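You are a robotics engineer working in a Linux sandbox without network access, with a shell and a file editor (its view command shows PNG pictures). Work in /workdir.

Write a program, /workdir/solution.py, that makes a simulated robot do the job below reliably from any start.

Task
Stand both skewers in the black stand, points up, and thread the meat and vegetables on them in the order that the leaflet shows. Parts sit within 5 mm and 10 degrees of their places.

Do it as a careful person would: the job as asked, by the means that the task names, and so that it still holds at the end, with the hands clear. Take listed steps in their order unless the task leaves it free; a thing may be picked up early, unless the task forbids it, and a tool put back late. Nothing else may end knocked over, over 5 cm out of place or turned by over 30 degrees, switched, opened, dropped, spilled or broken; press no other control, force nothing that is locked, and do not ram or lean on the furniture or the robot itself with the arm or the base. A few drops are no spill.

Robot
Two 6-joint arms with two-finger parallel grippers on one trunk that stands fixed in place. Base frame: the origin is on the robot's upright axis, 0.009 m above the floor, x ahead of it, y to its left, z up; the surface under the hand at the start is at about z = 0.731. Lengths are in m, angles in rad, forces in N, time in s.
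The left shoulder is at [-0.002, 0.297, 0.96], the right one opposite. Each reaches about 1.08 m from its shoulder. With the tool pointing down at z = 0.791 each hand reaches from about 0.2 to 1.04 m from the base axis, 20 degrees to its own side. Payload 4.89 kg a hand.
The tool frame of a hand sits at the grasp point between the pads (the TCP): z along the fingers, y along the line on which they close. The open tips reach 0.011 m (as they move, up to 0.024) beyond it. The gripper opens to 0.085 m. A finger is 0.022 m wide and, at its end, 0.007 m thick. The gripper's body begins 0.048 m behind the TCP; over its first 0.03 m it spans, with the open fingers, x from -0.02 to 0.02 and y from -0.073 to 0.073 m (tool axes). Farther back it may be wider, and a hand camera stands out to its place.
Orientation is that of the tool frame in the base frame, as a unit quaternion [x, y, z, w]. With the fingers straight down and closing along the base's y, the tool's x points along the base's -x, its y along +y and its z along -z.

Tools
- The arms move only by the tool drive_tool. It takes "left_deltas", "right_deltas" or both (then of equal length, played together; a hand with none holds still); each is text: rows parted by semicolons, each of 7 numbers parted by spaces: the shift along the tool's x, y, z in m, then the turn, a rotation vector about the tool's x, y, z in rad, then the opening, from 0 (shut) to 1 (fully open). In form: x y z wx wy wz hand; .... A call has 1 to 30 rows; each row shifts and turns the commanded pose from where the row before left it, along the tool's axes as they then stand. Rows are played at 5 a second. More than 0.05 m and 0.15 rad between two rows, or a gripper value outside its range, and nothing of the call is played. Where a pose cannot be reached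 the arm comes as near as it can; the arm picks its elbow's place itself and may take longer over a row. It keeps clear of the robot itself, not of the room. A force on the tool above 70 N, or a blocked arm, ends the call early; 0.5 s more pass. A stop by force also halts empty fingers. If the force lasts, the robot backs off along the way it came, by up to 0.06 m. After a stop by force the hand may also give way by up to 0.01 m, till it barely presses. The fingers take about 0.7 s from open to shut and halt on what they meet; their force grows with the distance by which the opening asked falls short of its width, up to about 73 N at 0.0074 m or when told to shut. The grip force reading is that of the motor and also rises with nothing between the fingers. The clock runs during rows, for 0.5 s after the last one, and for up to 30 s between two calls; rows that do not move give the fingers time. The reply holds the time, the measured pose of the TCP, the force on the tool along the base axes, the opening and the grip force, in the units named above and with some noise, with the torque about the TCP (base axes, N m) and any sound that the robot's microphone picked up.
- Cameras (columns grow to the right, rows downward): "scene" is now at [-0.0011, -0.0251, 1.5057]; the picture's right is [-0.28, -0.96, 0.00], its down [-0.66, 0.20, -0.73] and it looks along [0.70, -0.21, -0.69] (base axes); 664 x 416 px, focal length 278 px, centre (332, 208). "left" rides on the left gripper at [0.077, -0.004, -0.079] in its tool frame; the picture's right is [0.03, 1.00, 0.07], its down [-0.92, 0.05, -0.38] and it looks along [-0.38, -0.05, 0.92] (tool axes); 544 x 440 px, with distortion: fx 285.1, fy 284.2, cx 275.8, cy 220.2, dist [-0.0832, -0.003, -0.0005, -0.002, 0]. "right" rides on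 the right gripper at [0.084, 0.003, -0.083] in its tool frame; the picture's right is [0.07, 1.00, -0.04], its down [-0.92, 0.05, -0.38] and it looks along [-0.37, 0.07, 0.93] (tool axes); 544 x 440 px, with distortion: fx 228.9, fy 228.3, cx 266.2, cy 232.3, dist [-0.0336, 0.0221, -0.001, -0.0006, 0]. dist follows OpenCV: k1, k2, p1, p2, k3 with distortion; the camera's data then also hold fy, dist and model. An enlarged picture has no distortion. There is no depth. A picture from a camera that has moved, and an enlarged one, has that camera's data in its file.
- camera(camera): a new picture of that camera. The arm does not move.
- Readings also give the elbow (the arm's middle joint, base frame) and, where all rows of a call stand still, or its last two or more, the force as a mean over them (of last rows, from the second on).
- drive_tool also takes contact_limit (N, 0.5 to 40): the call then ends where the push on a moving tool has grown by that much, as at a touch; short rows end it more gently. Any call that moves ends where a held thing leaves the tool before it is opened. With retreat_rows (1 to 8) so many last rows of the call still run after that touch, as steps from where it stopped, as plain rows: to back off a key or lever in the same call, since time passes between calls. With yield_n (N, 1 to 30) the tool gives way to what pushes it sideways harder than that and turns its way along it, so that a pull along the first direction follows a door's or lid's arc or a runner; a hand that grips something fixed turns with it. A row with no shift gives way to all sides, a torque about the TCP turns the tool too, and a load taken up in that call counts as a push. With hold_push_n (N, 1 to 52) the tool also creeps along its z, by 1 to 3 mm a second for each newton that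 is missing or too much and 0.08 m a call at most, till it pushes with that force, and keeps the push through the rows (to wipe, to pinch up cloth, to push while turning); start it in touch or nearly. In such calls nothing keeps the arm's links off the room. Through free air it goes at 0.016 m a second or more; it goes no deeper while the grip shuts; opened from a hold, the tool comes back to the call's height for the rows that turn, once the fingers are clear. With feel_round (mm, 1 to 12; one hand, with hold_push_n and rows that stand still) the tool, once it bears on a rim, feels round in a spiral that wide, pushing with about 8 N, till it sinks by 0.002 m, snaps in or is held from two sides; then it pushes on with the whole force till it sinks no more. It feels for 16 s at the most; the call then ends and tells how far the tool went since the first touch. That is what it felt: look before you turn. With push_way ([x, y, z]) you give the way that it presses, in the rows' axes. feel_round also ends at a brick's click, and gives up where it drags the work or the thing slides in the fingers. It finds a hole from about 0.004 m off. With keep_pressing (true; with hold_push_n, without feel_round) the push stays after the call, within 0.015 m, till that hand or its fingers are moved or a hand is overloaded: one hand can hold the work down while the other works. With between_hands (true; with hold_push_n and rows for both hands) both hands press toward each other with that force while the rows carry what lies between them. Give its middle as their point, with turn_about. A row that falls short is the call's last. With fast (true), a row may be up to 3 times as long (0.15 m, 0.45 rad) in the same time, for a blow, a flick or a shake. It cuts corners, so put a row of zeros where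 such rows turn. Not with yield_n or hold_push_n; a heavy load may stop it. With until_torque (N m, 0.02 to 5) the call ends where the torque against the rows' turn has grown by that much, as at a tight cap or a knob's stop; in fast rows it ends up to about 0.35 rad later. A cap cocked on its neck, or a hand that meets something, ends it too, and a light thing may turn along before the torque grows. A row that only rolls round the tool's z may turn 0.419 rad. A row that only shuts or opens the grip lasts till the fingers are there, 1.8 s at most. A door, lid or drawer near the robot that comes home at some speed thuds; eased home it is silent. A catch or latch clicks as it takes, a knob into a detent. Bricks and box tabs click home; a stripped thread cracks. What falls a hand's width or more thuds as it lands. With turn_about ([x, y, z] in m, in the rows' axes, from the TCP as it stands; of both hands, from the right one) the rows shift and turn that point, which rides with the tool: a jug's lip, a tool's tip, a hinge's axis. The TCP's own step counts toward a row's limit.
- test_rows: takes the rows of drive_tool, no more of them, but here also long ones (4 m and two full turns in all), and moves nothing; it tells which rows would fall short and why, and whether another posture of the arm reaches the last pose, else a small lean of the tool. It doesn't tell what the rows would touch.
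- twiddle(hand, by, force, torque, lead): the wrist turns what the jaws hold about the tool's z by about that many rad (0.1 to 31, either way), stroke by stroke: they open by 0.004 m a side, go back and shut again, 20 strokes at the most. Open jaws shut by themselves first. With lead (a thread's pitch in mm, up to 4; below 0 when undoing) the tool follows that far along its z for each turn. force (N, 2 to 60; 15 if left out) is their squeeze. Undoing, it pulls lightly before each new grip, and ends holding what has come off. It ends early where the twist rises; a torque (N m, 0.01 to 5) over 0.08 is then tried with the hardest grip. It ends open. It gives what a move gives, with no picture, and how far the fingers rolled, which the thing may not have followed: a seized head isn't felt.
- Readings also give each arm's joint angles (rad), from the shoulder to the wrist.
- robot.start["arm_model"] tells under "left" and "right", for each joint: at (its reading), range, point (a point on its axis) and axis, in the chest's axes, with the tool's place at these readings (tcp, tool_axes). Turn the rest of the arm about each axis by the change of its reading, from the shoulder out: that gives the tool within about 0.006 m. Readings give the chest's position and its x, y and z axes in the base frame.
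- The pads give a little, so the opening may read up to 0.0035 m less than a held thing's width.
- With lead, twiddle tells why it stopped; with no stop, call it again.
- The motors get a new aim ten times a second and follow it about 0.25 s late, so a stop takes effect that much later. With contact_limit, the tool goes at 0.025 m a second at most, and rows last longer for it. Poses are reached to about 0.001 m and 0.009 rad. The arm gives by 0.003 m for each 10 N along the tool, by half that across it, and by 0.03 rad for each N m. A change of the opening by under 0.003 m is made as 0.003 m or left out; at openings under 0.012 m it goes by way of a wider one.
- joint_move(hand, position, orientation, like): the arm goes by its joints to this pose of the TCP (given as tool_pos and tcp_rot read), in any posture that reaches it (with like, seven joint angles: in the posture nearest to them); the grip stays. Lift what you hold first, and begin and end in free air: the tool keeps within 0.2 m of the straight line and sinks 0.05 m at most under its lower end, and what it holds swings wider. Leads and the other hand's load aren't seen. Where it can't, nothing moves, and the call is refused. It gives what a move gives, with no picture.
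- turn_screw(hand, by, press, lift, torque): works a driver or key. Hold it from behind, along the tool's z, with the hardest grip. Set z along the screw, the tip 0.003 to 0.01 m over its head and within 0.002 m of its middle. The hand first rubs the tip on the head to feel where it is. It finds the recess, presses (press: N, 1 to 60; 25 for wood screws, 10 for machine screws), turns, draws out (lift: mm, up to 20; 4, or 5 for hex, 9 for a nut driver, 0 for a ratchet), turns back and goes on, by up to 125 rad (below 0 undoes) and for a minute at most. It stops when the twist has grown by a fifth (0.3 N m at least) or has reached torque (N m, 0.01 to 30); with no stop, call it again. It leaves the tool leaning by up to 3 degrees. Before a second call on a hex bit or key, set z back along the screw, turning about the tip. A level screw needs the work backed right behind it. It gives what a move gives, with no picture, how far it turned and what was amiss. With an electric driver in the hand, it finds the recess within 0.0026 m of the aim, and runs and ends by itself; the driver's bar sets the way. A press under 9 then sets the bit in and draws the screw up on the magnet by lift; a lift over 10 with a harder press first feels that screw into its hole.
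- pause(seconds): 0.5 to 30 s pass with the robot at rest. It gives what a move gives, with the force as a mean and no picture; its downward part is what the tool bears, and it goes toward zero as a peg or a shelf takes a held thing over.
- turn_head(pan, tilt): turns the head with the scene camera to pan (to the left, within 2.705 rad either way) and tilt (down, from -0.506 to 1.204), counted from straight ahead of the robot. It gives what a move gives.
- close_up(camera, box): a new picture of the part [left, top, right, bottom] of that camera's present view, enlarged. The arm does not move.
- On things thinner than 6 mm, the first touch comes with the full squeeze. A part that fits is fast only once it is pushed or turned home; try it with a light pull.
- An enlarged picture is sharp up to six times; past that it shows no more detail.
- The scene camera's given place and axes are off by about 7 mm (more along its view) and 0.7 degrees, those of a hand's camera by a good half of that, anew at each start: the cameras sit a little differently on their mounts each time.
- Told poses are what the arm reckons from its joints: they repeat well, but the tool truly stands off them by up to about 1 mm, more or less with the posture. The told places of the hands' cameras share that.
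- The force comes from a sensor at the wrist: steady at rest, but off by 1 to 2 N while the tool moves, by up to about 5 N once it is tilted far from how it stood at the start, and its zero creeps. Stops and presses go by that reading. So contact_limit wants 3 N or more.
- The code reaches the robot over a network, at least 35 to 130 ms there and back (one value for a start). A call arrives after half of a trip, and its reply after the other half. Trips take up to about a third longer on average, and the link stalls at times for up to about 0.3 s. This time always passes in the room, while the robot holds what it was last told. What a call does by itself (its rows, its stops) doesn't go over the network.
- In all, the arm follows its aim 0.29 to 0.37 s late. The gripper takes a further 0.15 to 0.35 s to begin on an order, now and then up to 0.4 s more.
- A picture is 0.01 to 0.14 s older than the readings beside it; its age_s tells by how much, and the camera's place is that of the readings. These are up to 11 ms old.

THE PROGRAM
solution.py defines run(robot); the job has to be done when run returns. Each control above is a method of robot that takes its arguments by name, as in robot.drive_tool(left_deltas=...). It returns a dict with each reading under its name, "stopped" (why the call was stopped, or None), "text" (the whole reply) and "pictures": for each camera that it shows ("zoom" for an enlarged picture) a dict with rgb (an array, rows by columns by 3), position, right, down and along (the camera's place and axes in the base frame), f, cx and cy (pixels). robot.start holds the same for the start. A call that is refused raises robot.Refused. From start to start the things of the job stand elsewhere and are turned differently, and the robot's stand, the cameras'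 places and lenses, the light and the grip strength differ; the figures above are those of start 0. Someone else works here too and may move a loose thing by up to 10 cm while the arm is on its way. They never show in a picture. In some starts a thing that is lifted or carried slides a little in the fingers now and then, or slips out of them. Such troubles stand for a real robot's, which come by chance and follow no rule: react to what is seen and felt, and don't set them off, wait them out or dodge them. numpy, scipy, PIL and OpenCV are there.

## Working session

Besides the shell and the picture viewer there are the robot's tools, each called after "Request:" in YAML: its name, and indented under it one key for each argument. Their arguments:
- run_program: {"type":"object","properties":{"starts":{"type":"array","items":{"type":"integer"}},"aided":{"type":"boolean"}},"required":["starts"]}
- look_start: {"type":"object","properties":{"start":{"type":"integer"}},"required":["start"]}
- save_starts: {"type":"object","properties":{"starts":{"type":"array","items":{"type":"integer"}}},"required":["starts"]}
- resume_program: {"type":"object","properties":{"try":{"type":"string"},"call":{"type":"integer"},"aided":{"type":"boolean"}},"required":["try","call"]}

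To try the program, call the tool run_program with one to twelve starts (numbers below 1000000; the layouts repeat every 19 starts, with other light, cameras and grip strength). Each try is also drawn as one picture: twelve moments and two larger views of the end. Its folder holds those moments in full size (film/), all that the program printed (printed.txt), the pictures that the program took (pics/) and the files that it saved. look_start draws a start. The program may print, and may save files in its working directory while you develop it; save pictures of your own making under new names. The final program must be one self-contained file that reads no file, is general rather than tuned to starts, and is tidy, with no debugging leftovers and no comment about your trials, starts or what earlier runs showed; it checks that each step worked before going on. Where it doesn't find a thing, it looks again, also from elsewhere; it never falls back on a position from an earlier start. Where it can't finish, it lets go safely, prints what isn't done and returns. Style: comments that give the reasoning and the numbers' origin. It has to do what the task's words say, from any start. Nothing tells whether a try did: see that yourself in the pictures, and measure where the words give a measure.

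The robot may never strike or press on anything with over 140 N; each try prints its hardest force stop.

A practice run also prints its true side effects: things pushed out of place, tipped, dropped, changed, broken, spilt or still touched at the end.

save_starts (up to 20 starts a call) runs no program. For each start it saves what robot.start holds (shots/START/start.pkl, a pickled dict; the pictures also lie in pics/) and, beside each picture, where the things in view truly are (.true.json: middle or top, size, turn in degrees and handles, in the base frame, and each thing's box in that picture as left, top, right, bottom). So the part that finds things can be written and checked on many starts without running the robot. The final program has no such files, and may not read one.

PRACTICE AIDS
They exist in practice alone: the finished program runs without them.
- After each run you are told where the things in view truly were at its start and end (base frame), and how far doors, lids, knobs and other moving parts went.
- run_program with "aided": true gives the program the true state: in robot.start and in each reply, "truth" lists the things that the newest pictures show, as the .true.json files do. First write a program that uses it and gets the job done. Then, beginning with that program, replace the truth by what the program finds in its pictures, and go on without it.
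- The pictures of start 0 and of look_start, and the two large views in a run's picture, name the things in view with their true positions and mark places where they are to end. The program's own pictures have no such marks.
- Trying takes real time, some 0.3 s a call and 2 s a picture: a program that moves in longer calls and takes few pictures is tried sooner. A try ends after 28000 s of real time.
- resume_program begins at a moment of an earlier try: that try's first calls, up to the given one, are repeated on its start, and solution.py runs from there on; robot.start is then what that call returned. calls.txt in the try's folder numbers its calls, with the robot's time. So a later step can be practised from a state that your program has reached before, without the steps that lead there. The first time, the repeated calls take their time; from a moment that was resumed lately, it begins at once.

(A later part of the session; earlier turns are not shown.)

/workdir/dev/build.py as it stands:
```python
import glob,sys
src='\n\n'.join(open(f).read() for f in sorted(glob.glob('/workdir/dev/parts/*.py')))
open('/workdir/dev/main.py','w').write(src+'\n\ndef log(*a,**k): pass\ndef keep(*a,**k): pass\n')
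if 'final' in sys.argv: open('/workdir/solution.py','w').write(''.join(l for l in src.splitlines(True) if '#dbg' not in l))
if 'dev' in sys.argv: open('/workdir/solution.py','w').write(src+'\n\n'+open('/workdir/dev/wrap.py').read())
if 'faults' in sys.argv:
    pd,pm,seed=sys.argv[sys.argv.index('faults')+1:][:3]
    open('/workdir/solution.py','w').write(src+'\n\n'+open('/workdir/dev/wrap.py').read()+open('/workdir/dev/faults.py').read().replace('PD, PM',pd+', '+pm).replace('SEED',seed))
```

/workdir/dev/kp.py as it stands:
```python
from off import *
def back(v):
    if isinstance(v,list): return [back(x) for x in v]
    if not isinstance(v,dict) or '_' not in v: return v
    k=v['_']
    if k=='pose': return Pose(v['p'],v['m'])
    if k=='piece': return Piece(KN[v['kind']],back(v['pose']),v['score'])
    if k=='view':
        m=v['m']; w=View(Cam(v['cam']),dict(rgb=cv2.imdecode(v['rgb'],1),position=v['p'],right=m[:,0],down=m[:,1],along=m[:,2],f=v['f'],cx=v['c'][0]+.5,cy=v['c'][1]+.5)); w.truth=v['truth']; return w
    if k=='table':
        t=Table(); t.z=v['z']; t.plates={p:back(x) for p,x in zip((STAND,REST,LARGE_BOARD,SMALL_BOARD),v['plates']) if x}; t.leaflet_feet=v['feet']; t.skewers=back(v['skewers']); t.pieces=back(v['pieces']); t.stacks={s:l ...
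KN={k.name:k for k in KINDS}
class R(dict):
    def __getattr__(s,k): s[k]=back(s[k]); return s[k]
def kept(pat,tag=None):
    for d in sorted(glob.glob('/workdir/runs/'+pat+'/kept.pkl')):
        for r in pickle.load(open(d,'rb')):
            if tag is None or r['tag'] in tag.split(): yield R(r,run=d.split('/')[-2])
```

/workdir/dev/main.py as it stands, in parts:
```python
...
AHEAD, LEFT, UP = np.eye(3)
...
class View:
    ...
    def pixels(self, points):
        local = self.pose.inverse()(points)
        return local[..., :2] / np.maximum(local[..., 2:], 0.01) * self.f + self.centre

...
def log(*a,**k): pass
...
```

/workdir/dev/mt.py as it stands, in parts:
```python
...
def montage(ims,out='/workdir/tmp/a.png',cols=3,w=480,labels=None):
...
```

View /workdir/tmp/a.png

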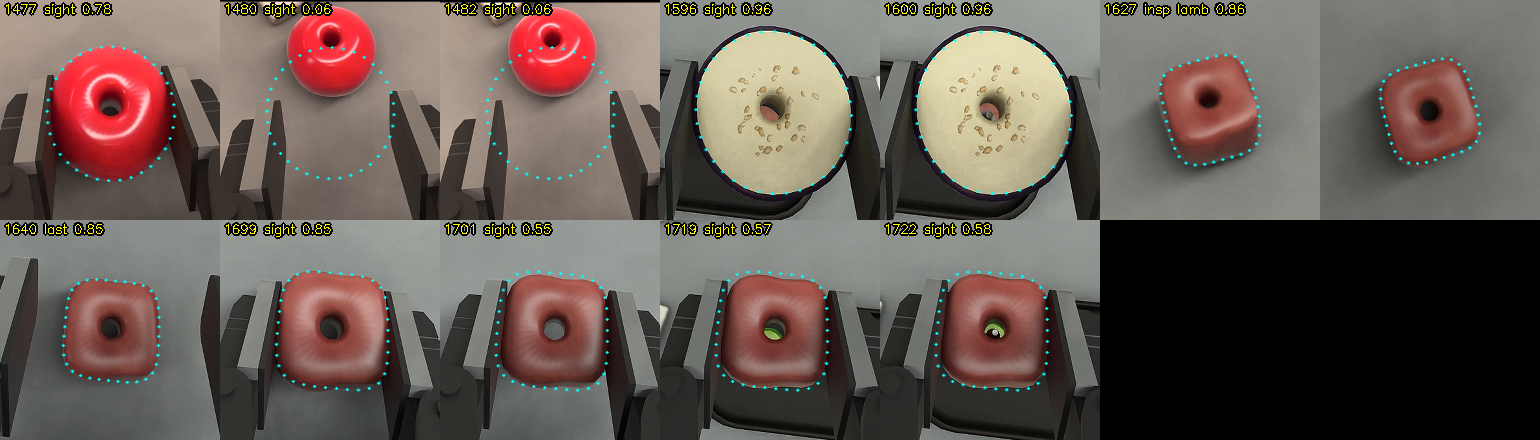

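```bash
cd /workdir/dev && cat > pf.py <<'EOF'
import glob,sys
for d in sorted(sum((glob.glob('../runs/'+x+'/log.txt') for x in sys.argv[1:]),[])):
    print('\n'+d[8:11],d[17:20],end=' '); n=0
    for l in open(d):
        w=l.split()
        if len(w)<3: continue
        if w[1]=='ready': print(l.split('(')[1].split(')')[0].split()[0],end=': ')
        if w[1]=='inspect': k=w[2][:3]
        if w[1]=='pinched': print(k,w[4],end=''); n=1
        if w[1]=='in' and n: print('>'+l.split('|')[0].split()[-1],end=' '); n=0
EOF
python pf.py '045*' '046*'; echo; grep "pinch\|feel" ../runs/046_start523/log.txt | awk '$1>1640 && $1<1700' | cut -c1-80
```

```text
045 494 50.5: oni 1.92>2 aub 1.88>1.2 lam 2.04>2 kof 2.24>2.1 pep 2.06>2.2 aub 2.06>2.5 lam 1.94>1.9 kof 2.32>2.1 tom 1.78>2.4 tom 1.9>2.4 
045 495 72.4: oni 2.3>2.3 aub 2>2.1 lam 1.68>1.1 kof 3.1>3.3 pep 2.36>3 aub 2.28>2.5 lam 1.3>1.4 kof 4.34>4.3 tom 1.3>1.1 tom 1.6>1.3 
045 497 44.3: oni 1.9>1.9 aub 1.88>2.2 lam 2.52>2.5 kof 2.46>1.8 pep 1.98>2.1 aub 1.78>1.7 lam 1.82>2.2 kof 3.02>3 tom 2.08>1.5 tom 2.04>2.6 
045 499 56.9: oni 2.7>2.6 aub 2.22>2.1 lam 1.52>0.9 kof 0.7>0.7 pep 2.66>2.1 aub 2.22>2.2 lam 1.56>1.8 kof 0.64>0.5 tom 1.82>1.3 tom 1.8>1.7 
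045 501 71.5: oni 3.22>3.6 aub 2.54>3 lam 2.82>1.9 kof 1.26>0.9 pep 2.9>3.3 aub 2.54>2.6 lam 2.8>2.8 kof 1.06>0.9 tom 1.8>1.5 tom 1.64>1.6 
045 502 45: oni 1.74>1.7 aub 1.52>1.7 lam 0.98>1.4 kof 1.72>1.8 pep 2.8>3.2 aub 1.62>1.5 lam 0.82>0.6 kof 2.1>1.4 tom 1.22>0.8 tom 1.08>0.8 
045 505 55.2: oni 2.62>3.2 aub 2.34>2.7 lam 1.5>1.8 kof 1.34>1.8 pep 2.12>2.2 aub 2.48>1.8 lam 2.28>2.2 kof 1.7>1.8 tom 0.72>0.8 tom 0.94>0.9 
045 508 15.3: oni 1.2>0.5 aub 1.32>1.4 lam 0.72>0.9 kof 0.94>0.9 pep 1.36>1.4 aub 1.36>0.8 lam 0.9>0.9 kof 1.1>1.2 tom 0.98>1.6 tom 1.08>1 
045 509 29.4: oni 1.52>1.8 aub 1.3>1.9 lam 0.94>0.6 kof 1.7>1.6 pep 1.46>1.5 aub 1.7>1.8 lam 0.56>0.4 kof 1.96>1.7 tom 1.58>1.3 tom 2.1>2.1 
045 510 18.2: oni 1.5>1.1 aub 1.32>1.3 lam 0.98>0.7 kof 1.78>2.1 pep 1.66>1.5 aub 0.98>1.4 lam 1.56>1.4 kof 1.92>1.1 tom 0.94>1.1 tom 1.34>1.3 
045 511 26: oni 1.76>1.7 aub 1.32>1.1 lam 1.34>1 kof 0.56>0.5 pep 2>1.9 aub 1.42>1.2 lam 1.08>1.2 kof 0.96>0.4 tom 0.7>0.6 tom 0.56>0.8 
045 512 77.8: oni 2.46>3.1 aub 1.98>2.5 lam 2.26>1.8 kof 3.62>3.3 pep 3.7>3.2 aub 2.5>1.9 lam 2.56>2.7 kof 2.58>2.8 tom 2.3>2.1 tom 2.42>2.3 
046 520 64.7: oni 2.08>2 aub 2.18>1.9 lam 2.04>2.2 kof 2.2>2.4 pep 3.1>3.3 aub 1.8>2.4 lam 2.24>2.2 kof 2.12>2.6 tom 1.4>1.5 tom 1.3>1.2 
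046 521 52.3: oni 2.78>3 aub 2.64>2.4 lam 1.54>2 kof 1.3>0.8 pep 2.02>2.4 pep 2.06>1.7 aub 2.34>2.2 lam 1.56>1.5 kof 1.4>1 tom 1.6>1.7 tom 1.88>1.5 tom 1.58>1.7 
046 523 17.1: oni 1.1>0.7 aub 0.78>0 lam 1.16>0.3 kof 1.3>0.9 kof 1.02>0.9 pep 0.86>1.2 aub 0.94>1.3 lam 0.9>0.5 kof 1.26>1.1 tom 1.12>1.5 tom 1.04>1.2 
046 524 62.2: oni 1.52>1.7 aub 1.06>1.2 lam 1.78>2.2 kof 1.34>1.2 pep 3.6>3.2 pep 2.42>1.7 pep 3.36>3.4 aub 1.44>1 lam 2.42>2.7 kof 1.02>0.9 tom 0.98>0.8 tom 1.32>1.1 
046 525 11.7: oni 1.54>1.6 aub 1.34>1.4 aub 0.78>0.9 lam 0.8>0.3 kof 0.78>0.9 pep 1.38>1.3 aub 1.58>1.1 kof 0.96>0.8 tom 0.9>1 
046 526 36.9: oni 0.9>1.1 lam 1.66>1.6 pep 1.64>1.7 lam 1.84>1.1 tom 1.56>1.7 
046 527 51.6: oni 2.16>2.2 aub 2.7>2.4 lam 1.92>2 kof 2.16>2.5 pep 1.76>2.7 aub 2.3>1.7 lam 2.18>2.3 kof 2.22>1.9 tom 1.02>1.3 tom 1.44>1.2 
046 528 52.2: oni 2.8>2.9 oni 2.3>2.4 aub 2.04>2.3 lam 2.46>2.5 kof 3.02>3 pep 2>2.5 aub 2.22>2.8 lam 1.92>2.4 kof 2.54>2.2 tom 0.64>0.4 tom 1.22>0.9 
1648.8   feel (0.2 0.1 0) 
1648.8   pinch 1.3 1.3 0.1 
1653.5   feel (0 0) 
1653.5   pinch 1.18 1.3 0 
1659.2   feel (0.1 0.2 0.1) 
1659.2   pinch 1.06 0.6 0.133 
1663.7   feel (0 0.1) 
1663.7   pinch 0.94 0.6 0.05 
1668.2   feel (0 0) 
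1668.2   pinch 0.82 0.6 0 
1672.7   feel (0.1 0) 
1672.7   pinch 0.7 0.6 0.05 
1676.9   feel (0.1 0.1) 
1676.9   pinch 0.58 0.6 0.1 
1681.6   feel (0.1 0.1) 
1681.6   pinch 0.46 0.6 0.1 
1686.3   feel (0.1 0.1) 
1686.3   pinch 0.34 0.6 0.1 
1690.9   feel (0.1 0) 
1690.9   pinch 0.22 0.6 0.05 
1698.8   feel (1 0.8 1 0.7 1) 
1698.8   pinch 0.1 0.3 0.9 
1698.8 pinched 0.1 0.3 0.9 0 
```

```bash
cd /workdir/dev && python build.py final && awk 'length>120' ../solution.py; python -m pyflakes ../solution.py 2>&1 | head; python build.py dev && python sk14.py | grep -v "^ "
```

```text
python3.13: No module named pyflakes
T 169 169 mean [ 0.25 -0.15  1.09  0.   -0.04  0.91] sd [0.79 0.56 1.19 0.   0.4  0.09] minc 0.43
F 19 19 mean [-0.23  0.04 -0.56  0.    0.37  0.81] sd [1.06 0.69 2.61 0.   1.43 0.18] minc 0.41
I 145 145 mean [-0.61  0.08 -1.3   0.2   0.    0.77] sd [0.93 0.4  1.12 0.36 0.   0.08] minc 0.33
N 10 2 mean [ 0.    0.    0.    0.    0.   -0.54] sd [0.   0.   0.   0.   0.   0.45] minc -1.0
```

Request:
run_program:
  starts: [600,601,602,603,604,605,606,607,608,609,610,611]

```text
start 600: the program ran to its end; ended at 2436 s after 1797 calls; force stops 0; side effects: none; picture: runs/047_start600/film.png
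truly, at the start (base frame, m): skewer stand middle [0.872, -0.002, 0.762], turned -75.0 degrees; steel skewer middle [0.66, -0.064, 0.771], turned -160.0 degrees; steel skewer middle [0.718, -0.049, 0.771], turned -160.0 degrees; red onion round middle [0.693, -0.223, 0.752], turned 72.0 degrees; lamb cube middle [0.946, 0.333, 0.758], turned 93.0 degrees; green pepper chunk middle [0.734, -0.269, 0.76], turned 74.0 degrees; lamb cube middle [0.674, 0.126, 0.758], turned -137.0 degrees; small tomato middle [0.984, -0.215, 0.76], turned 22.0 degrees; aubergine round middle [0.859, -0.362, 0.767], turned 17.0 degrees; kofte ball middle [0.707, 0.308, 0.761], turned 74.0 degrees; aubergine round middle [0.704, -0.502, 0.757], turned 53.0 degrees; kofte ball middle [0.775, 0.367, 0.761], turned -47.0 degrees; small tomato middle [0.679, -0.301, 0.76], turned 39.0 degrees; meat board middle [0.84, 0.272, 0.749], turned -64.0 degrees; skewer rest middle [0.683, -0.033, 0.759], turned -75.0 degrees
truly, at the end (base frame, m): skewer stand middle [0.872, -0.002, 0.762], turned -75.0 degrees; steel skewer middle [0.858, 0.051, 0.866], turned 78.0 degrees; steel skewer middle [0.886, -0.055, 0.866], turned 77.0 degrees; red onion round middle [0.857, 0.05, 0.823], turned 112.0 degrees; lamb cube middle [0.858, 0.052, 0.844], turned 109.0 degrees; green pepper chunk middle [0.858, 0.051, 0.868], turned -65.0 degrees; lamb cube middle [0.859, 0.051, 0.892], turned -164.0 degrees; small tomato middle [0.887, -0.055, 0.93], turned 43.0 degrees; aubergine round middle [0.886, -0.053, 0.828], turned 46.0 degrees; kofte ball middle [0.886, -0.054, 0.852], turned -144.0 degrees; aubergine round middle [0.885, -0.054, 0.877], turned 93.0 degrees; kofte ball middle [0.887, -0.055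, 0.902], turned -112.0 degrees; small tomato middle [0.859, 0.051, 0.922], turned 78.0 degrees
1199.4 ! SETBACK thread_next (0) the pepper did not come up with the fingers 
2435.0 ! end; real 2.04e+03 cpu 52.4

start 601: the program ran to its end; ended at 1652 s after 1175 calls; force stops 0; side effects: none; picture: runs/047_start601/film.png
truly, at the start (base frame, m): skewer stand middle [0.896, -0.089, 0.761], turned -102.0 degrees; steel skewer middle [0.669, -0.128, 0.77], turned -168.0 degrees; steel skewer middle [0.739, -0.122, 0.77], turned 12.0 degrees; red onion round middle [0.732, -0.396, 0.751], turned -57.0 degrees; lamb cube middle [0.862, 0.342, 0.757], turned -163.0 degrees; green pepper chunk middle [0.829, -0.603, 0.753], turned 59.0 degrees; lamb cube middle [0.79, -0.005, 0.757], turned 99.0 degrees; small tomato middle [0.694, -0.305, 0.759], turned 154.0 degrees; aubergine round middle [0.974, -0.278, 0.756], turned -70.0 degrees; kofte ball middle [0.963, 0.127, 0.755], turned 127.0 degrees; aubergine round middle [0.898, -0.347, 0.766], turned -62.0 degrees; kofte ball middle [0.738, 0.255, 0.755], turned 120.0 degrees; small tomato middle [0.852, -0.269, 0.769], turned -45.0 degrees; skewer rest middle [0.696, -0.1, 0.758], turned -83.0 degrees; meat board middle [0.844, 0.184, 0.748], turned -98.0 degrees; vegetable board middle [0.872, -0.393, 0.748], turned -80.0 degrees
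truly, at the end (base frame, m): skewer stand middle [0.896, -0.089, 0.761], turned -102.0 degrees; steel skewer middle [0.907, -0.035, 0.865], turned 72.0 degrees; steel skewer middle [0.885, -0.143, 0.865], turned 71.0 degrees; red onion round middle [0.908, -0.036, 0.821], turned -46.0 degrees; lamb cube middle [0.909, -0.035, 0.891], turned 173.0 degrees; green pepper chunk middle [0.908, -0.036, 0.867], turned 80.0 degrees; lamb cube middle [0.908, -0.036, 0.843], turned 79.0 degrees; small tomato middle [0.908, -0.036, 0.921], turned 158.0 degrees; aubergine round middle [0.885, -0.143, 0.876], turned -72.0 degrees; kofte ball middle [0.885, -0.144, 0.901], turned 110.0 degrees; aubergine round middle [0.884, -0.144, 0.826], turned -52.0 degrees; kofte ball middle [0.886, -0.144, 0.851], turned 104.0 degrees; small tomato middle [0.885, -0.143, 0.929], turned -43.0 degrees
1651.6 ! end; real 1.37e+03 cpu 47.7

start 602: the program ran to its end; ended at 2709 s after 1956 calls; force stops 0; side effects: none; picture: runs/047_start602/film.png
truly, at the start (base frame, m): skewer stand middle [0.878, -0.087, 0.754], turned -101.0 degrees; steel skewer middle [0.693, -0.093, 0.763], turned -169.0 degrees; steel skewer middle [0.752, -0.088, 0.763], turned -169.0 degrees; red onion round middle [0.694, -0.386, 0.744], turned 98.0 degrees; lamb cube middle [0.821, 0.078, 0.76], turned 74.0 degrees; green pepper chunk middle [0.838, -0.311, 0.756], turned 103.0 degrees; lamb cube middle [0.94, 0.351, 0.75], turned 170.0 degrees; small tomato middle [0.975, -0.281, 0.752], turned 83.0 degrees; aubergine round middle [0.905, -0.306, 0.759], turned -100.0 degrees; kofte ball middle [0.704, 0.136, 0.758], turned 168.0 degrees; aubergine round middle [0.873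, -0.576, 0.749], turned 162.0 degrees; kofte ball middle [0.773, 0.372, 0.748], turned -130.0 degrees; small tomato middle [0.688, -0.279, 0.752], turned 161.0 degrees; meat board middle [0.787, 0.178, 0.741], turned -107.0 degrees; skewer rest middle [0.72, -0.066, 0.751], turned -85.0 degrees
truly, at the end (base frame, m): skewer stand middle [0.878, -0.088, 0.754], turned -101.0 degrees; steel skewer middle [0.889, -0.034, 0.858], turned 72.0 degrees; steel skewer middle [0.867, -0.142, 0.858], turned 71.0 degrees; red onion round middle [0.889, -0.035, 0.815], turned 111.0 degrees; lamb cube middle [0.89, -0.034, 0.884], turned 80.0 degrees; green pepper chunk middle [0.888, -0.034, 0.861], turned 169.0 degrees; lamb cube middle [0.888, -0.034, 0.837], turned 168.0 degrees; small tomato middle [0.868, -0.141, 0.923], turned 92.0 degrees; aubergine round middle [0.866, -0.142, 0.82], turned -96.0 degrees; kofte ball middle [0.867, -0.143, 0.845], turned 142.0 degrees; aubergine round middle [0.867, -0.141, 0.87], turned -174.0 degrees; kofte ball middle [0.868, -0.142, 0.895], turned -172.0 degrees; small tomato middle [0.89, -0.034, 0.914], turned 166.0 degrees
 213.6 ! retry the skewer has turned in the fingers 
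 890.6 ! SETBACK thread_next (1) the kofte did not come up with the fingers 
1733.7 ! SETBACK thread_next (1) the kofte did not come up with the fingers 
1943.0 ! SETBACK thread_next (1) the kofte did not come up with the fingers 
2708.4 ! end; real 2.28e+03 cpu 66

start 603: the program ran to its end; ended at 1976 s after 1473 calls; force stops 0; side effects: none; picture: runs/047_start603/film.png
truly, at the start (base frame, m): skewer stand middle [0.911, -0.098, 0.757], turned -82.0 degrees; steel skewer middle [0.699, -0.029, 0.766], turned -161.0 degrees; steel skewer middle [0.744, -0.041, 0.766], turned -171.0 degrees; red onion round middle [0.694, -0.314, 0.747], turned -47.0 degrees; lamb cube middle [0.815, 0.069, 0.753], turned -11.0 degrees; green pepper chunk middle [0.7, -0.555, 0.749], turned 154.0 degrees; lamb cube middle [0.782, -0.403, 0.763], turned 2.0 degrees; small tomato middle [0.849, 0.295, 0.765], turned 90.0 degrees; aubergine round middle [0.924, -0.404, 0.762], turned -21.0 degrees; kofte ball middle [0.631, -0.035, 0.751], turned 92.0 degrees; aubergine round middle [0.668, -0.476, 0.752], turned 67.0 degrees; kofte ball middle [0.8, 0.222, 0.761], turned 130.0 degrees; small tomato middle [0.7, -0.25, 0.755], turned -173.0 degrees; skewer rest middle [0.72, -0.009, 0.754], turned -92.0 degrees; meat board middle [0.845, 0.233, 0.744], turned -93.0 degrees
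truly, at the end (base frame, m): skewer stand middle [0.911, -0.098, 0.757], turned -82.0 degrees; steel skewer middle [0.903, -0.044, 0.861], turned 72.0 degrees; steel skewer middle [0.919, -0.153, 0.861], turned 71.0 degrees; red onion round middle [0.902, -0.044, 0.818], turned -33.0 degrees; lamb cube middle [0.904, -0.045, 0.887], turned 10.0 degrees; green pepper chunk middle [0.902, -0.043, 0.864], turned -172.0 degrees; lamb cube middle [0.902, -0.045, 0.84], turned 10.0 degrees; small tomato middle [0.919, -0.152, 0.926], turned 64.0 degrees; aubergine round middle [0.919, -0.153, 0.823], turned 2.0 degrees; kofte ball middle [0.92, -0.153, 0.848], turned 85.0 degrees; aubergine round middle [0.919, -0.152, 0.873], turned 100.0 degrees; kofte ball middle [0.92, -0.153, 0.898], turned 108.0 degrees; small tomato middle [0.903, -0.045, 0.917], turned -155.0 degrees
1974.9 ! end; real 1.65e+03 cpu 51.5

start 604: the program ran to its end; ended at 1611 s after 1137 calls; force stops 0; side effects: none; picture: runs/047_start604/film.png
truly, at the start (base frame, m): skewer stand middle [0.879, -0.196, 0.755], turned -93.0 degrees; steel skewer middle [0.628, -0.305, 0.764], turned 165.0 degrees; steel skewer middle [0.693, -0.308, 0.764], turned -179.0 degrees; red onion round middle [0.804, 0.167, 0.755], turned 160.0 degrees; lamb cube middle [0.616, 0.01, 0.751], turned -170.0 degrees; green pepper chunk middle [0.66, -0.451, 0.747], turned 90.0 degrees; lamb cube middle [0.683, 0.02, 0.751], turned 77.0 degrees; small tomato middle [0.642, -0.562, 0.753], turned -65.0 degrees; aubergine round middle [0.883, -0.636, 0.76], turned -134.0 degrees; kofte ball middle [0.997, 0.041, 0.749], turned -80.0 degrees; aubergine round middle [0.908, -0.568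, 0.76], turned 39.0 degrees; kofte ball middle [0.807, -0.464, 0.759], turned -177.0 degrees; small tomato middle [0.963, -0.364, 0.753], turned -5.0 degrees; skewer rest middle [0.665, -0.281, 0.752], turned -95.0 degrees; vegetable board middle [0.854, -0.556, 0.742], turned -105.0 degrees
truly, at the end (base frame, m): skewer stand middle [0.879, -0.196, 0.755], turned -93.0 degrees; steel skewer middle [0.883, -0.141, 0.859], turned 71.0 degrees; steel skewer middle [0.876, -0.251, 0.859], turned 64.0 degrees; red onion round middle [0.884, -0.141, 0.815], turned 141.0 degrees; lamb cube middle [0.884, -0.141, 0.885], turned 176.0 degrees; green pepper chunk middle [0.884, -0.141, 0.861], turned 173.0 degrees; lamb cube middle [0.884, -0.142, 0.837], turned 87.0 degrees; small tomato middle [0.884, -0.141, 0.915], turned -23.0 degrees; aubergine round middle [0.875, -0.25, 0.82], turned -57.0 degrees; kofte ball middle [0.876, -0.252, 0.845], turned -103.0 degrees; aubergine round middle [0.875, -0.252, 0.87], turned 66.0 degrees; kofte ball middle [0.876, -0.251, 0.895], turned -160.0 degrees; small tomato middle [0.877, -0.251, 0.923], turned 1.0 degrees
1610.0 ! end; real 1.38e+03 cpu 48.5

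start 605: the program ran to its end; ended at 2074 s after 1582 calls; force stops 0; side effects: none; picture: runs/047_start605/film.png
truly, at the start (base frame, m): skewer stand middle [0.911, -0.069, 0.76], turned -74.0 degrees; steel skewer middle [0.716, -0.134, 0.769], turned -141.0 degrees; steel skewer middle [0.769, -0.096, 0.769], turned -147.0 degrees; red onion round middle [0.714, -0.287, 0.75], turned 34.0 degrees; lamb cube middle [0.661, 0.046, 0.756], turned 55.0 degrees; green pepper chunk middle [0.808, 0.153, 0.762], turned -138.0 degrees; lamb cube middle [0.848, -0.378, 0.766], turned -75.0 degrees; small tomato middle [1.026, -0.436, 0.758], turned -103.0 degrees; aubergine round middle [0.691, -0.372, 0.755], turned 19.0 degrees; kofte ball middle [0.73, 0.075, 0.759], turned -83.0 degrees; aubergine round middle [0.905, -0.516, 0.765], turned -45.0 degrees; kofte ball middle [0.789, 0.226, 0.764], turned -151.0 degrees; small tomato middle [0.75, -0.55, 0.758], turned 41.0 degrees; skewer rest middle [0.731, -0.088, 0.757], turned -63.0 degrees; meat board middle [0.812, 0.184, 0.747], turned -93.0 degrees
truly, at the end (base frame, m): skewer stand middle [0.911, -0.069, 0.76], turned -74.0 degrees; steel skewer middle [0.897, -0.016, 0.864], turned 74.0 degrees; steel skewer middle [0.927, -0.122, 0.864], turned 67.0 degrees; red onion round middle [0.896, -0.016, 0.821], turned 55.0 degrees; lamb cube middle [0.897, -0.017, 0.891], turned 19.0 degrees; green pepper chunk middle [0.896, -0.015, 0.867], turned -165.0 degrees; lamb cube middle [0.896, -0.015, 0.843], turned -67.0 degrees; small tomato middle [0.927, -0.123, 0.929], turned -87.0 degrees; aubergine round middle [0.926, -0.122, 0.826], turned 35.0 degrees; kofte ball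 middle [0.928, -0.123, 0.901], turned -27.0 degrees; aubergine round middle [0.926, -0.121, 0.876], turned -19.0 degrees; kofte ball middle [0.928, -0.121, 0.851], turned -176.0 degrees; small tomato middle [0.898, -0.017, 0.921], turned 82.0 degrees
2073.8 ! end; real 1.76e+03 cpu 53.1

start 606: the program ran to its end; ended at 1895 s after 1326 calls; force stops 0; side effects: none; picture: runs/047_start606/film.png
truly, at the start (base frame, m): skewer stand middle [0.888, -0.199, 0.752], turned 96.0 degrees; steel skewer middle [0.689, -0.135, 0.761], turned -172.0 degrees; steel skewer middle [0.74, -0.141, 0.761], turned -178.0 degrees; red onion round middle [0.91, -0.541, 0.752], turned -160.0 degrees; lamb cube middle [0.734, -0.427, 0.758], turned 47.0 degrees; green pepper chunk middle [0.954, 0.062, 0.754], turned -147.0 degrees; lamb cube middle [0.869, 0.11, 0.758], turned -105.0 degrees; small tomato middle [0.913, -0.398, 0.752], turned -155.0 degrees; aubergine round middle [0.777, -0.639, 0.757], turned -19.0 degrees; kofte ball middle [0.663, 0.044, 0.746], turned 164.0 degrees; aubergine round middle [0.66, -0.417, 0.747], turned 39.0 degrees; kofte ball middle [0.889, -0.023, 0.746], turned -3.0 degrees; small tomato middle [0.627, -0.297, 0.75], turned -131.0 degrees; meat board middle [0.875, 0.109, 0.739], turned -78.0 degrees; skewer rest middle [0.711, -0.115, 0.749], turned -93.0 degrees; vegetable board middle [0.826, -0.5, 0.739], turned -77.0 degrees
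truly, at the end (base frame, m): skewer stand middle [0.888, -0.199, 0.752], turned 96.0 degrees; steel skewer middle [0.882, -0.144, 0.856], turned 70.0 degrees; steel skewer middle [0.894, -0.254, 0.856], turned 64.0 degrees; red onion round middle [0.882, -0.144, 0.813], turned -128.0 degrees; lamb cube middle [0.883, -0.144, 0.883], turned 97.0 degrees; green pepper chunk middle [0.883, -0.144, 0.859], turned -174.0 degrees; lamb cube middle [0.882, -0.144, 0.835], turned -83.0 degrees; small tomato middle [0.893, -0.254, 0.921], turned -154.0 degrees; aubergine round middle [0.893, -0.253, 0.868], turned 12.0 degrees; kofte ball middle [0.895, -0.253, 0.843], turned 135.0 degrees; aubergine round middle [0.894, -0.254, 0.818], turned 50.0 degrees; kofte ball middle [0.893, -0.253, 0.893], turned 34.0 degrees; small tomato middle [0.881, -0.145, 0.913], turned -121.0 degrees
1893.5 ! end; real 1.52e+03 cpu 51.5

start 607: the program ran to its end; ended at 1982 s after 1400 calls; force stops 0; side effects: none; picture: runs/047_start607/film.png
truly, at the start (base frame, m): skewer stand middle [0.876, -0.257, 0.753], turned -85.0 degrees; steel skewer middle [0.704, -0.252, 0.762], turned 180.0 degrees; steel skewer middle [0.764, -0.257, 0.762], turned 180.0 degrees; lamb cube middle [0.67, -0.015, 0.749], turned 124.0 degrees; green pepper chunk middle [0.992, -0.368, 0.745], turned -9.0 degrees; lamb cube middle [0.772, 0.123, 0.749], turned 170.0 degrees; small tomato middle [0.714, -0.761, 0.751], turned -43.0 degrees; aubergine round middle [0.812, -0.432, 0.758], turned 46.0 degrees; kofte ball middle [0.811, -0.019, 0.757], turned 169.0 degrees; aubergine round middle [0.893, -0.819, 0.748], turned -29.0 degrees; kofte ball middle [0.706, -0.085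, 0.747], turned -27.0 degrees; small tomato middle [0.841, -0.501, 0.761], turned 65.0 degrees; skewer rest middle [0.736, -0.23, 0.75], turned -96.0 degrees
truly, at the end (base frame, m): skewer stand middle [0.877, -0.256, 0.753], turned -85.0 degrees; steel skewer middle [0.872, -0.202, 0.857], turned 66.0 degrees; steel skewer middle [0.881, -0.311, 0.857], turned 61.0 degrees; red onion round middle [0.871, -0.202, 0.814], turned 117.0 degrees; lamb cube middle [0.873, -0.202, 0.836], turned 103.0 degrees; green pepper chunk middle [0.872, -0.202, 0.86], turned 4.0 degrees; lamb cube middle [0.872, -0.202, 0.884], turned -177.0 degrees; small tomato middle [0.872, -0.201, 0.914], turned 7.0 degrees; aubergine round middle [0.881, -0.31, 0.819], turned 51.0 degrees; kofte ball middle [0.88, -0.312, 0.844], turned 144.0 degrees; aubergine round middle [0.882, -0.311, 0.869], turned -5.0 degrees; kofte ball middle [0.882, -0.311, 0.894], turned -82.0 degrees; small tomato middle [0.882, -0.311, 0.922], turned 81.0 degrees
1981.0 ! end; real 1.59e+03 cpu 48

start 608: the program ran to its end; ended at 1740 s after 1180 calls; force stops 0; side effects: none; picture: runs/047_start608/film.png
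truly, at the start (base frame, m): skewer stand middle [0.874, -0.188, 0.749], turned -102.0 degrees; steel skewer middle [0.685, -0.169, 0.758], turned 172.0 degrees; steel skewer middle [0.748, -0.176, 0.758], turned -176.0 degrees; red onion round middle [0.916, -0.496, 0.739], turned 24.0 degrees; lamb cube middle [0.781, 0.137, 0.745], turned -162.0 degrees; green pepper chunk middle [0.723, -0.564, 0.751], turned -19.0 degrees; lamb cube middle [0.681, -0.01, 0.745], turned 63.0 degrees; small tomato middle [0.927, -0.651, 0.747], turned -102.0 degrees; aubergine round middle [0.695, -0.513, 0.754], turned -8.0 degrees; kofte ball middle [0.828, -0.004, 0.753], turned 148.0 degrees; aubergine round middle [0.757, -0.352, 0.754], turned 172.0 degrees; kofte ball middle [0.933, -0.028, 0.749], turned -123.0 degrees; small tomato middle [0.919, -0.581, 0.747], turned 91.0 degrees; vegetable board middle [0.765, -0.457, 0.736], turned -99.0 degrees; skewer rest middle [0.719, -0.152, 0.746], turned -103.0 degrees
truly, at the end (base frame, m): skewer stand middle [0.874, -0.188, 0.749], turned -102.0 degrees; steel skewer middle [0.862, -0.242, 0.853], turned 64.0 degrees; steel skewer middle [0.885, -0.134, 0.853], turned 71.0 degrees; red onion round middle [0.886, -0.135, 0.81], turned 36.0 degrees; lamb cube middle [0.886, -0.134, 0.88], turned 168.0 degrees; green pepper chunk middle [0.885, -0.134, 0.856], turned -101.0 degrees; lamb cube middle [0.885, -0.133, 0.832], turned 78.0 degrees; small tomato middle [0.886, -0.134, 0.91], turned -37.0 degrees; aubergine round middle [0.862, -0.241, 0.865], turned 15.0 degrees; kofte ball middle [0.863, -0.243, 0.84], turned 130.0 degrees; aubergine round middle [0.863, -0.241, 0.815], turned 175.0 degrees; kofte ball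 middle [0.863, -0.242, 0.89], turned -88.0 degrees; small tomato middle [0.862, -0.242, 0.918], turned 114.0 degrees
1739.4 ! end; real 1.4e+03 cpu 47.6

start 609: the program ran to its end; ended at 1686 s after 1213 calls; force stops 0; side effects: none; picture: runs/047_start609/film.png
truly, at the start (base frame, m): skewer stand middle [0.883, -0.041, 0.764], turned 120.0 degrees; steel skewer middle [0.684, -0.044, 0.773], turned -170.0 degrees; steel skewer middle [0.744, -0.039, 0.773], turned -170.0 degrees; red onion round middle [0.92, -0.233, 0.764], turned -29.0 degrees; lamb cube middle [0.655, 0.18, 0.76], turned -22.0 degrees; green pepper chunk middle [1.027, -0.303, 0.756], turned -73.0 degrees; lamb cube middle [0.788, 0.129, 0.764], turned 74.0 degrees; small tomato middle [0.625, -0.119, 0.762], turned -141.0 degrees; aubergine round middle [0.707, -0.299, 0.759], turned -110.0 degrees; kofte ball middle [0.6, 0.043, 0.758], turned 141.0 degrees; aubergine round middle [0.935, -0.397, 0.769], turned -13.0 degrees; kofte ball middle [0.626, 0.262, 0.758], turned -142.0 degrees; small tomato middle [0.82, -0.431, 0.772], turned 3.0 degrees; skewer rest middle [0.712, -0.017, 0.761], turned -85.0 degrees; vegetable board middle [0.874, -0.338, 0.751], turned -89.0 degrees; meat board middle [0.826, 0.25, 0.751], turned -85.0 degrees
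truly, at the end (base frame, m): skewer stand middle [0.883, -0.042, 0.764], turned 121.0 degrees; steel skewer middle [0.855, 0.006, 0.868], turned 81.0 degrees; steel skewer middle [0.911, -0.089, 0.868], turned 69.0 degrees; red onion round middle [0.854, 0.006, 0.825], turned -13.0 degrees; lamb cube middle [0.853, 0.006, 0.847], turned -59.0 degrees; green pepper chunk middle [0.853, 0.006, 0.871], turned -59.0 degrees; lamb cube middle [0.855, 0.005, 0.895], turned -150.0 degrees; small tomato middle [0.855, 0.007, 0.925], turned -145.0 degrees; aubergine round middle [0.911, -0.09, 0.83], turned -94.0 degrees; kofte ball middle [0.911, -0.088, 0.905], turned 127.0 degrees; aubergine round middle [0.911, -0.09, 0.88], turned -28.0 degrees; kofte ball middle [0.911, -0.09, 0.855], turned -166.0 degrees; small tomato middle [0.911, -0.087, 0.933], turned 29.0 degrees
 156.8 ! retry the skewer has turned in the fingers 
1162.6 ! SETBACK thread_next (0) no lamb is where one seemed to be 
1685.1 ! end; real 1.4e+03 cpu 50.6

start 610: the program ran to its end; ended at 2308 s after 1600 calls; force stops 0; side effects: none; picture: runs/047_start610/film.png
truly, at the start (base frame, m): 
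truly, at the end (base frame, m): skewer stand middle [0.845, -0.16, 0.75], turned -79.0 degrees; steel skewer middle [0.834, -0.106, 0.854], turned 72.0 degrees; steel skewer middle [0.856, -0.214, 0.854], turned 66.0 degrees; red onion round middle [0.835, -0.105, 0.811], turned 177.0 degrees; lamb cube middle [0.835, -0.105, 0.853], turned 98.0 degrees; green pepper chunk middle [0.834, -0.107, 0.829], turned -169.0 degrees; lamb cube middle [0.658, -0.028, 0.746], turned 99.0 degrees; small tomato middle [0.968, -0.126, 0.748], turned -51.0 degrees; aubergine round middle [0.855, -0.215, 0.866], turned 120.0 degrees; kofte ball middle [0.856, -0.212, 0.891], turned -32.0 degrees; aubergine round middle [0.855, -0.214, 0.816], turned 115.0 degrees; kofte ball middle [0.855, -0.215, 0.841], turned 4.0 degrees; small tomato middle [0.856, -0.213, 0.919], turned -29.0 degrees
 578.2 ! on the skewer after all 0 1 
 857.2 ! not on the skewer 0 3 
 857.2 ! SETBACK thread_next (0) no pepper is in sight 
 930.5 ! SETBACK thread_next (0) no pepper is in sight 
1011.3 ! SETBACK thread_next (0) no pepper is in sight 
1089.2 ! SETBACK thread_next (0) no pepper is in sight 
1165.9 ! SETBACK thread_next (0) no pepper is in sight 
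1242.2 ! SETBACK thread_next (0) no pepper is in sight 
1319.5 ! SETBACK thread_next (0) no pepper is in sight 
1398.8 ! SETBACK thread_next (0) no pepper is in sight 
1476.2 ! not on the skewer 0 2 
1724.3 ! SETBACK thread_next (0) no pepper is in sight 
Not done: the left skewer lacks pepper, lamb, tomato.
The last trouble: no pepper is in sight.
2307.6 ! end; real 1.9e+03 cpu 119

start 611: the program ran to its end; ended at 1685 s after 1248 calls; force stops 0; side effects: none; picture: runs/047_start611/film.png
truly, at the start (base frame, m): skewer stand middle [0.846, -0.235, 0.752], turned -91.0 degrees; steel skewer middle [0.615, -0.226, 0.761], turned 176.0 degrees; steel skewer middle [0.68, -0.218, 0.761], turned -171.0 degrees; red onion round middle [0.754, -0.715, 0.742], turned -170.0 degrees; lamb cube middle [0.708, 0.039, 0.758], turned 9.0 degrees; green pepper chunk middle [0.597, -0.38, 0.744], turned -124.0 degrees; lamb cube middle [0.796, -0.488, 0.758], turned -58.0 degrees; small tomato middle [0.674, -0.488, 0.75], turned -59.0 degrees; aubergine round middle [0.899, -0.535, 0.757], turned 100.0 degrees; kofte ball middle [0.904, -0.051, 0.746], turned -50.0 degrees; aubergine round middle [0.82, -0.402, 0.757], turned 178.0 degrees; kofte ball middle [0.985, 0.135, 0.746], turned 6.0 degrees; small tomato middle [0.695, -0.015, 0.76], turned 25.0 degrees; meat board middle [0.729, 0.033, 0.739], turned -79.0 degrees; skewer rest middle [0.648, -0.195, 0.749], turned -86.0 degrees
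truly, at the end (base frame, m): skewer stand middle [0.846, -0.235, 0.752], turned -91.0 degrees; steel skewer middle [0.844, -0.29, 0.856], turned 61.0 degrees; steel skewer middle [0.847, -0.18, 0.856], turned 71.0 degrees; red onion round middle [0.848, -0.18, 0.813], turned -129.0 degrees; lamb cube middle [0.848, -0.18, 0.883], turned 1.0 degrees; green pepper chunk middle [0.846, -0.18, 0.859], turned -92.0 degrees; lamb cube middle [0.846, -0.179, 0.835], turned -2.0 degrees; small tomato middle [0.848, -0.18, 0.913], turned -31.0 degrees; aubergine round middle [0.844, -0.291, 0.868], turned 123.0 degrees; kofte ball middle [0.845, -0.29, 0.893], turned -66.0 degrees; aubergine round middle [0.844, -0.29, 0.818], turned -169.0 degrees; kofte ball middle [0.843, -0.29, 0.843], turned -24.0 degrees; small tomato middle [0.845, -0.29, 0.921], turned 9.0 degrees
1684.9 ! end; real 1.45e+03 cpu 50.2
```

```bash
cd /workdir/dev; grep -v "feel\|pinch " ../runs/047_start602/log.txt | awk '$1>185 && $1<240' | cut -c1-120; grep -v "feel\|pinch " ../runs/047_start609/log.txt | awk '$1>130 && $1<185' | cut -c1-120; grep "stack 0" ../runs/047_start610/log.txt | head -8; cat > v7.py <<'EOF'
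from kp import *
ims=[];L=[]
for r in kept('047_start610','survey'):
    if 570<r.t<860: ims.append(r.stack.rgb[...,::-1].copy()); L.append('610 %.0f'%r.t)
for run,t0,t1 in (('047_start602',200,240),('047_start609',150,185)):
    for r in kept(run,'insert'):
        if t0<r.t<t1:
            im=r.view.rgb[...,::-1].copy(); g=r.guess+r['error']
            for p in r.view.pixels(g(np.linspace(0,.2,12)[:,None]*UP)): cv2.circle(im,tuple(int(x) for x in p),1,(0,255,0),-1)
            ims.append(im); L.append('%s %.0f'%(run[-3:],r.t))
montage([ims[0],ims[2]]+ims[3:],cols=3,w=560,labels=[L[0],L[2]]+L[3:])
EOF
python v7.py
```

```text
 192.5   plane right 0.25 0.255 -0.245 0.267 1.01 
 192.5   plane right 1.39e-14 0.261 -0.0272 0.264 1.01 
 192.5   plane right 2.25 -0.217 -0.553 0.296 0.94 
 192.5   plane right 1.39e-14 -0.25 0.0547 0.299 0.943 
 192.5 skewer 0.979 [ 0.092 -0.996 -0.003] 
 198.8 shut 0.0047 66.3 [ 0.2  0.6 -0.2] 
 213.6 stand by scene 0.919 [ 0.131 -0.03   0.   ] 
 213.6 stand by hand 0.69 
 213.6   plane scene -10.2 0.581 13.6 0.363 0.85 
 213.6   plane scene 1.39e-14 0.71 -0.185 0.37 0.846 
 213.6 held [ 3.9 10.6 -1.9] [-0.029 -0.073  0.997] 
 213.6 ! retry the skewer has turned in the fingers 
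 221.2 stand by scene 0.932 [ 0.9 -2.   0. ] 
 221.2 stand by hand 0.771 
 221.2   plane scene 0.75 0.276 0.0987 0.328 0.864 
 221.2   plane scene 1.39e-14 0.238 0.0813 0.359 0.864 
 221.2 held [-0.2 -0.7 -4.5] [-0.001 -0.002  1.   ] 
 228.3 inserted [ 1.236  0.616 -1.348] [0.7 0.1 1.6] 
 236.6 stand by scene 0.918 [ 0.7 -1.6  0. ] 
 236.6   plane scene 0.75 -0.792 0.903 0.342 0.689 
 236.6 stack 0 0 (3.56e-05) 
 236.6   plane scene -0.25 -0.672 0.531 0.322 0.859 
 236.6 stack 1 0 (0.000525) 
 134.5   plane right 0.5 0.00833 0.942 0.188 0.818 
 134.5   plane right 1.39e-14 0.0179 -0.00893 0.188 0.818 
 134.5   plane right 1 0.0549 1.27 0.395 0.963 
 134.5   plane right 1.39e-14 0.159 -0.148 0.393 0.96 
 134.5 skewer 0.962 [ 0.077 -0.997  0.001] 
 140.5 shut 0.0048 22.4 [-0.3  1.7  1.1] 
 156.8 stand by scene 0.926 [ 0.21  -0.085  0.   ] 
 156.8 stand by hand 0.894 
 156.8   plane scene -2.75 -1.16 -12.4 0.368 0.566 
 156.8   plane scene 1.39e-14 -1 -0.212 0.344 0.536 
 156.8 held [ 0.4  2.  -0.7] [0.012 0.071 0.997] 
 156.8 ! retry the skewer has turned in the fingers 
 164.2 stand by scene 0.919 [ 0.576 -0.917  0.   ] 
 164.2 stand by hand 0.753 
 164.2   plane scene -0.5 1.53 11.5 0.35 0.61 
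 164.2   plane scene 1.39e-14 1.42 0.167 0.356 0.617 
 164.2 held [0.189 1.136 0.078] [-0.015 -0.066  0.998] 
 171.0 inserted [-0.2 -0.4 -1.6] [0.3 3.4 2.6] 
 180.0 stand by scene 0.857 [ 0.3 -1.6  0. ] 
 180.0   plane scene 0.25 -0.826 1.82 0.334 0.684 
 180.0 stack 0 0 (1.37e-06) 
 180.0   plane scene -3 -0.875 1.38 0.000683 0.11 
 180.0 skewer seen 0.698 [0.739 0.047 0.773] [ 0.07  -0.998  0.   ] 
 180.0 plan right -48.5 45 [0.739 0.047 0.773] 
 175.9 stack 0 0 (3.21e-07) 
 226.2 stack 0 0 (8e-14) 
 378.6 stack 0 1 (0.784 0.106) 
 578.2 stack 0 1 (0.782 0.304) 
 764.3 stack 0 2 (0.167 2.28e-17) 
 857.2 stack 0 3 (1.05e-07 0.15) 
 930.5 stack 0 2 (0.144 0.0013) 
1011.3 stack 0 2 (0.192 1.49e-05) 
```

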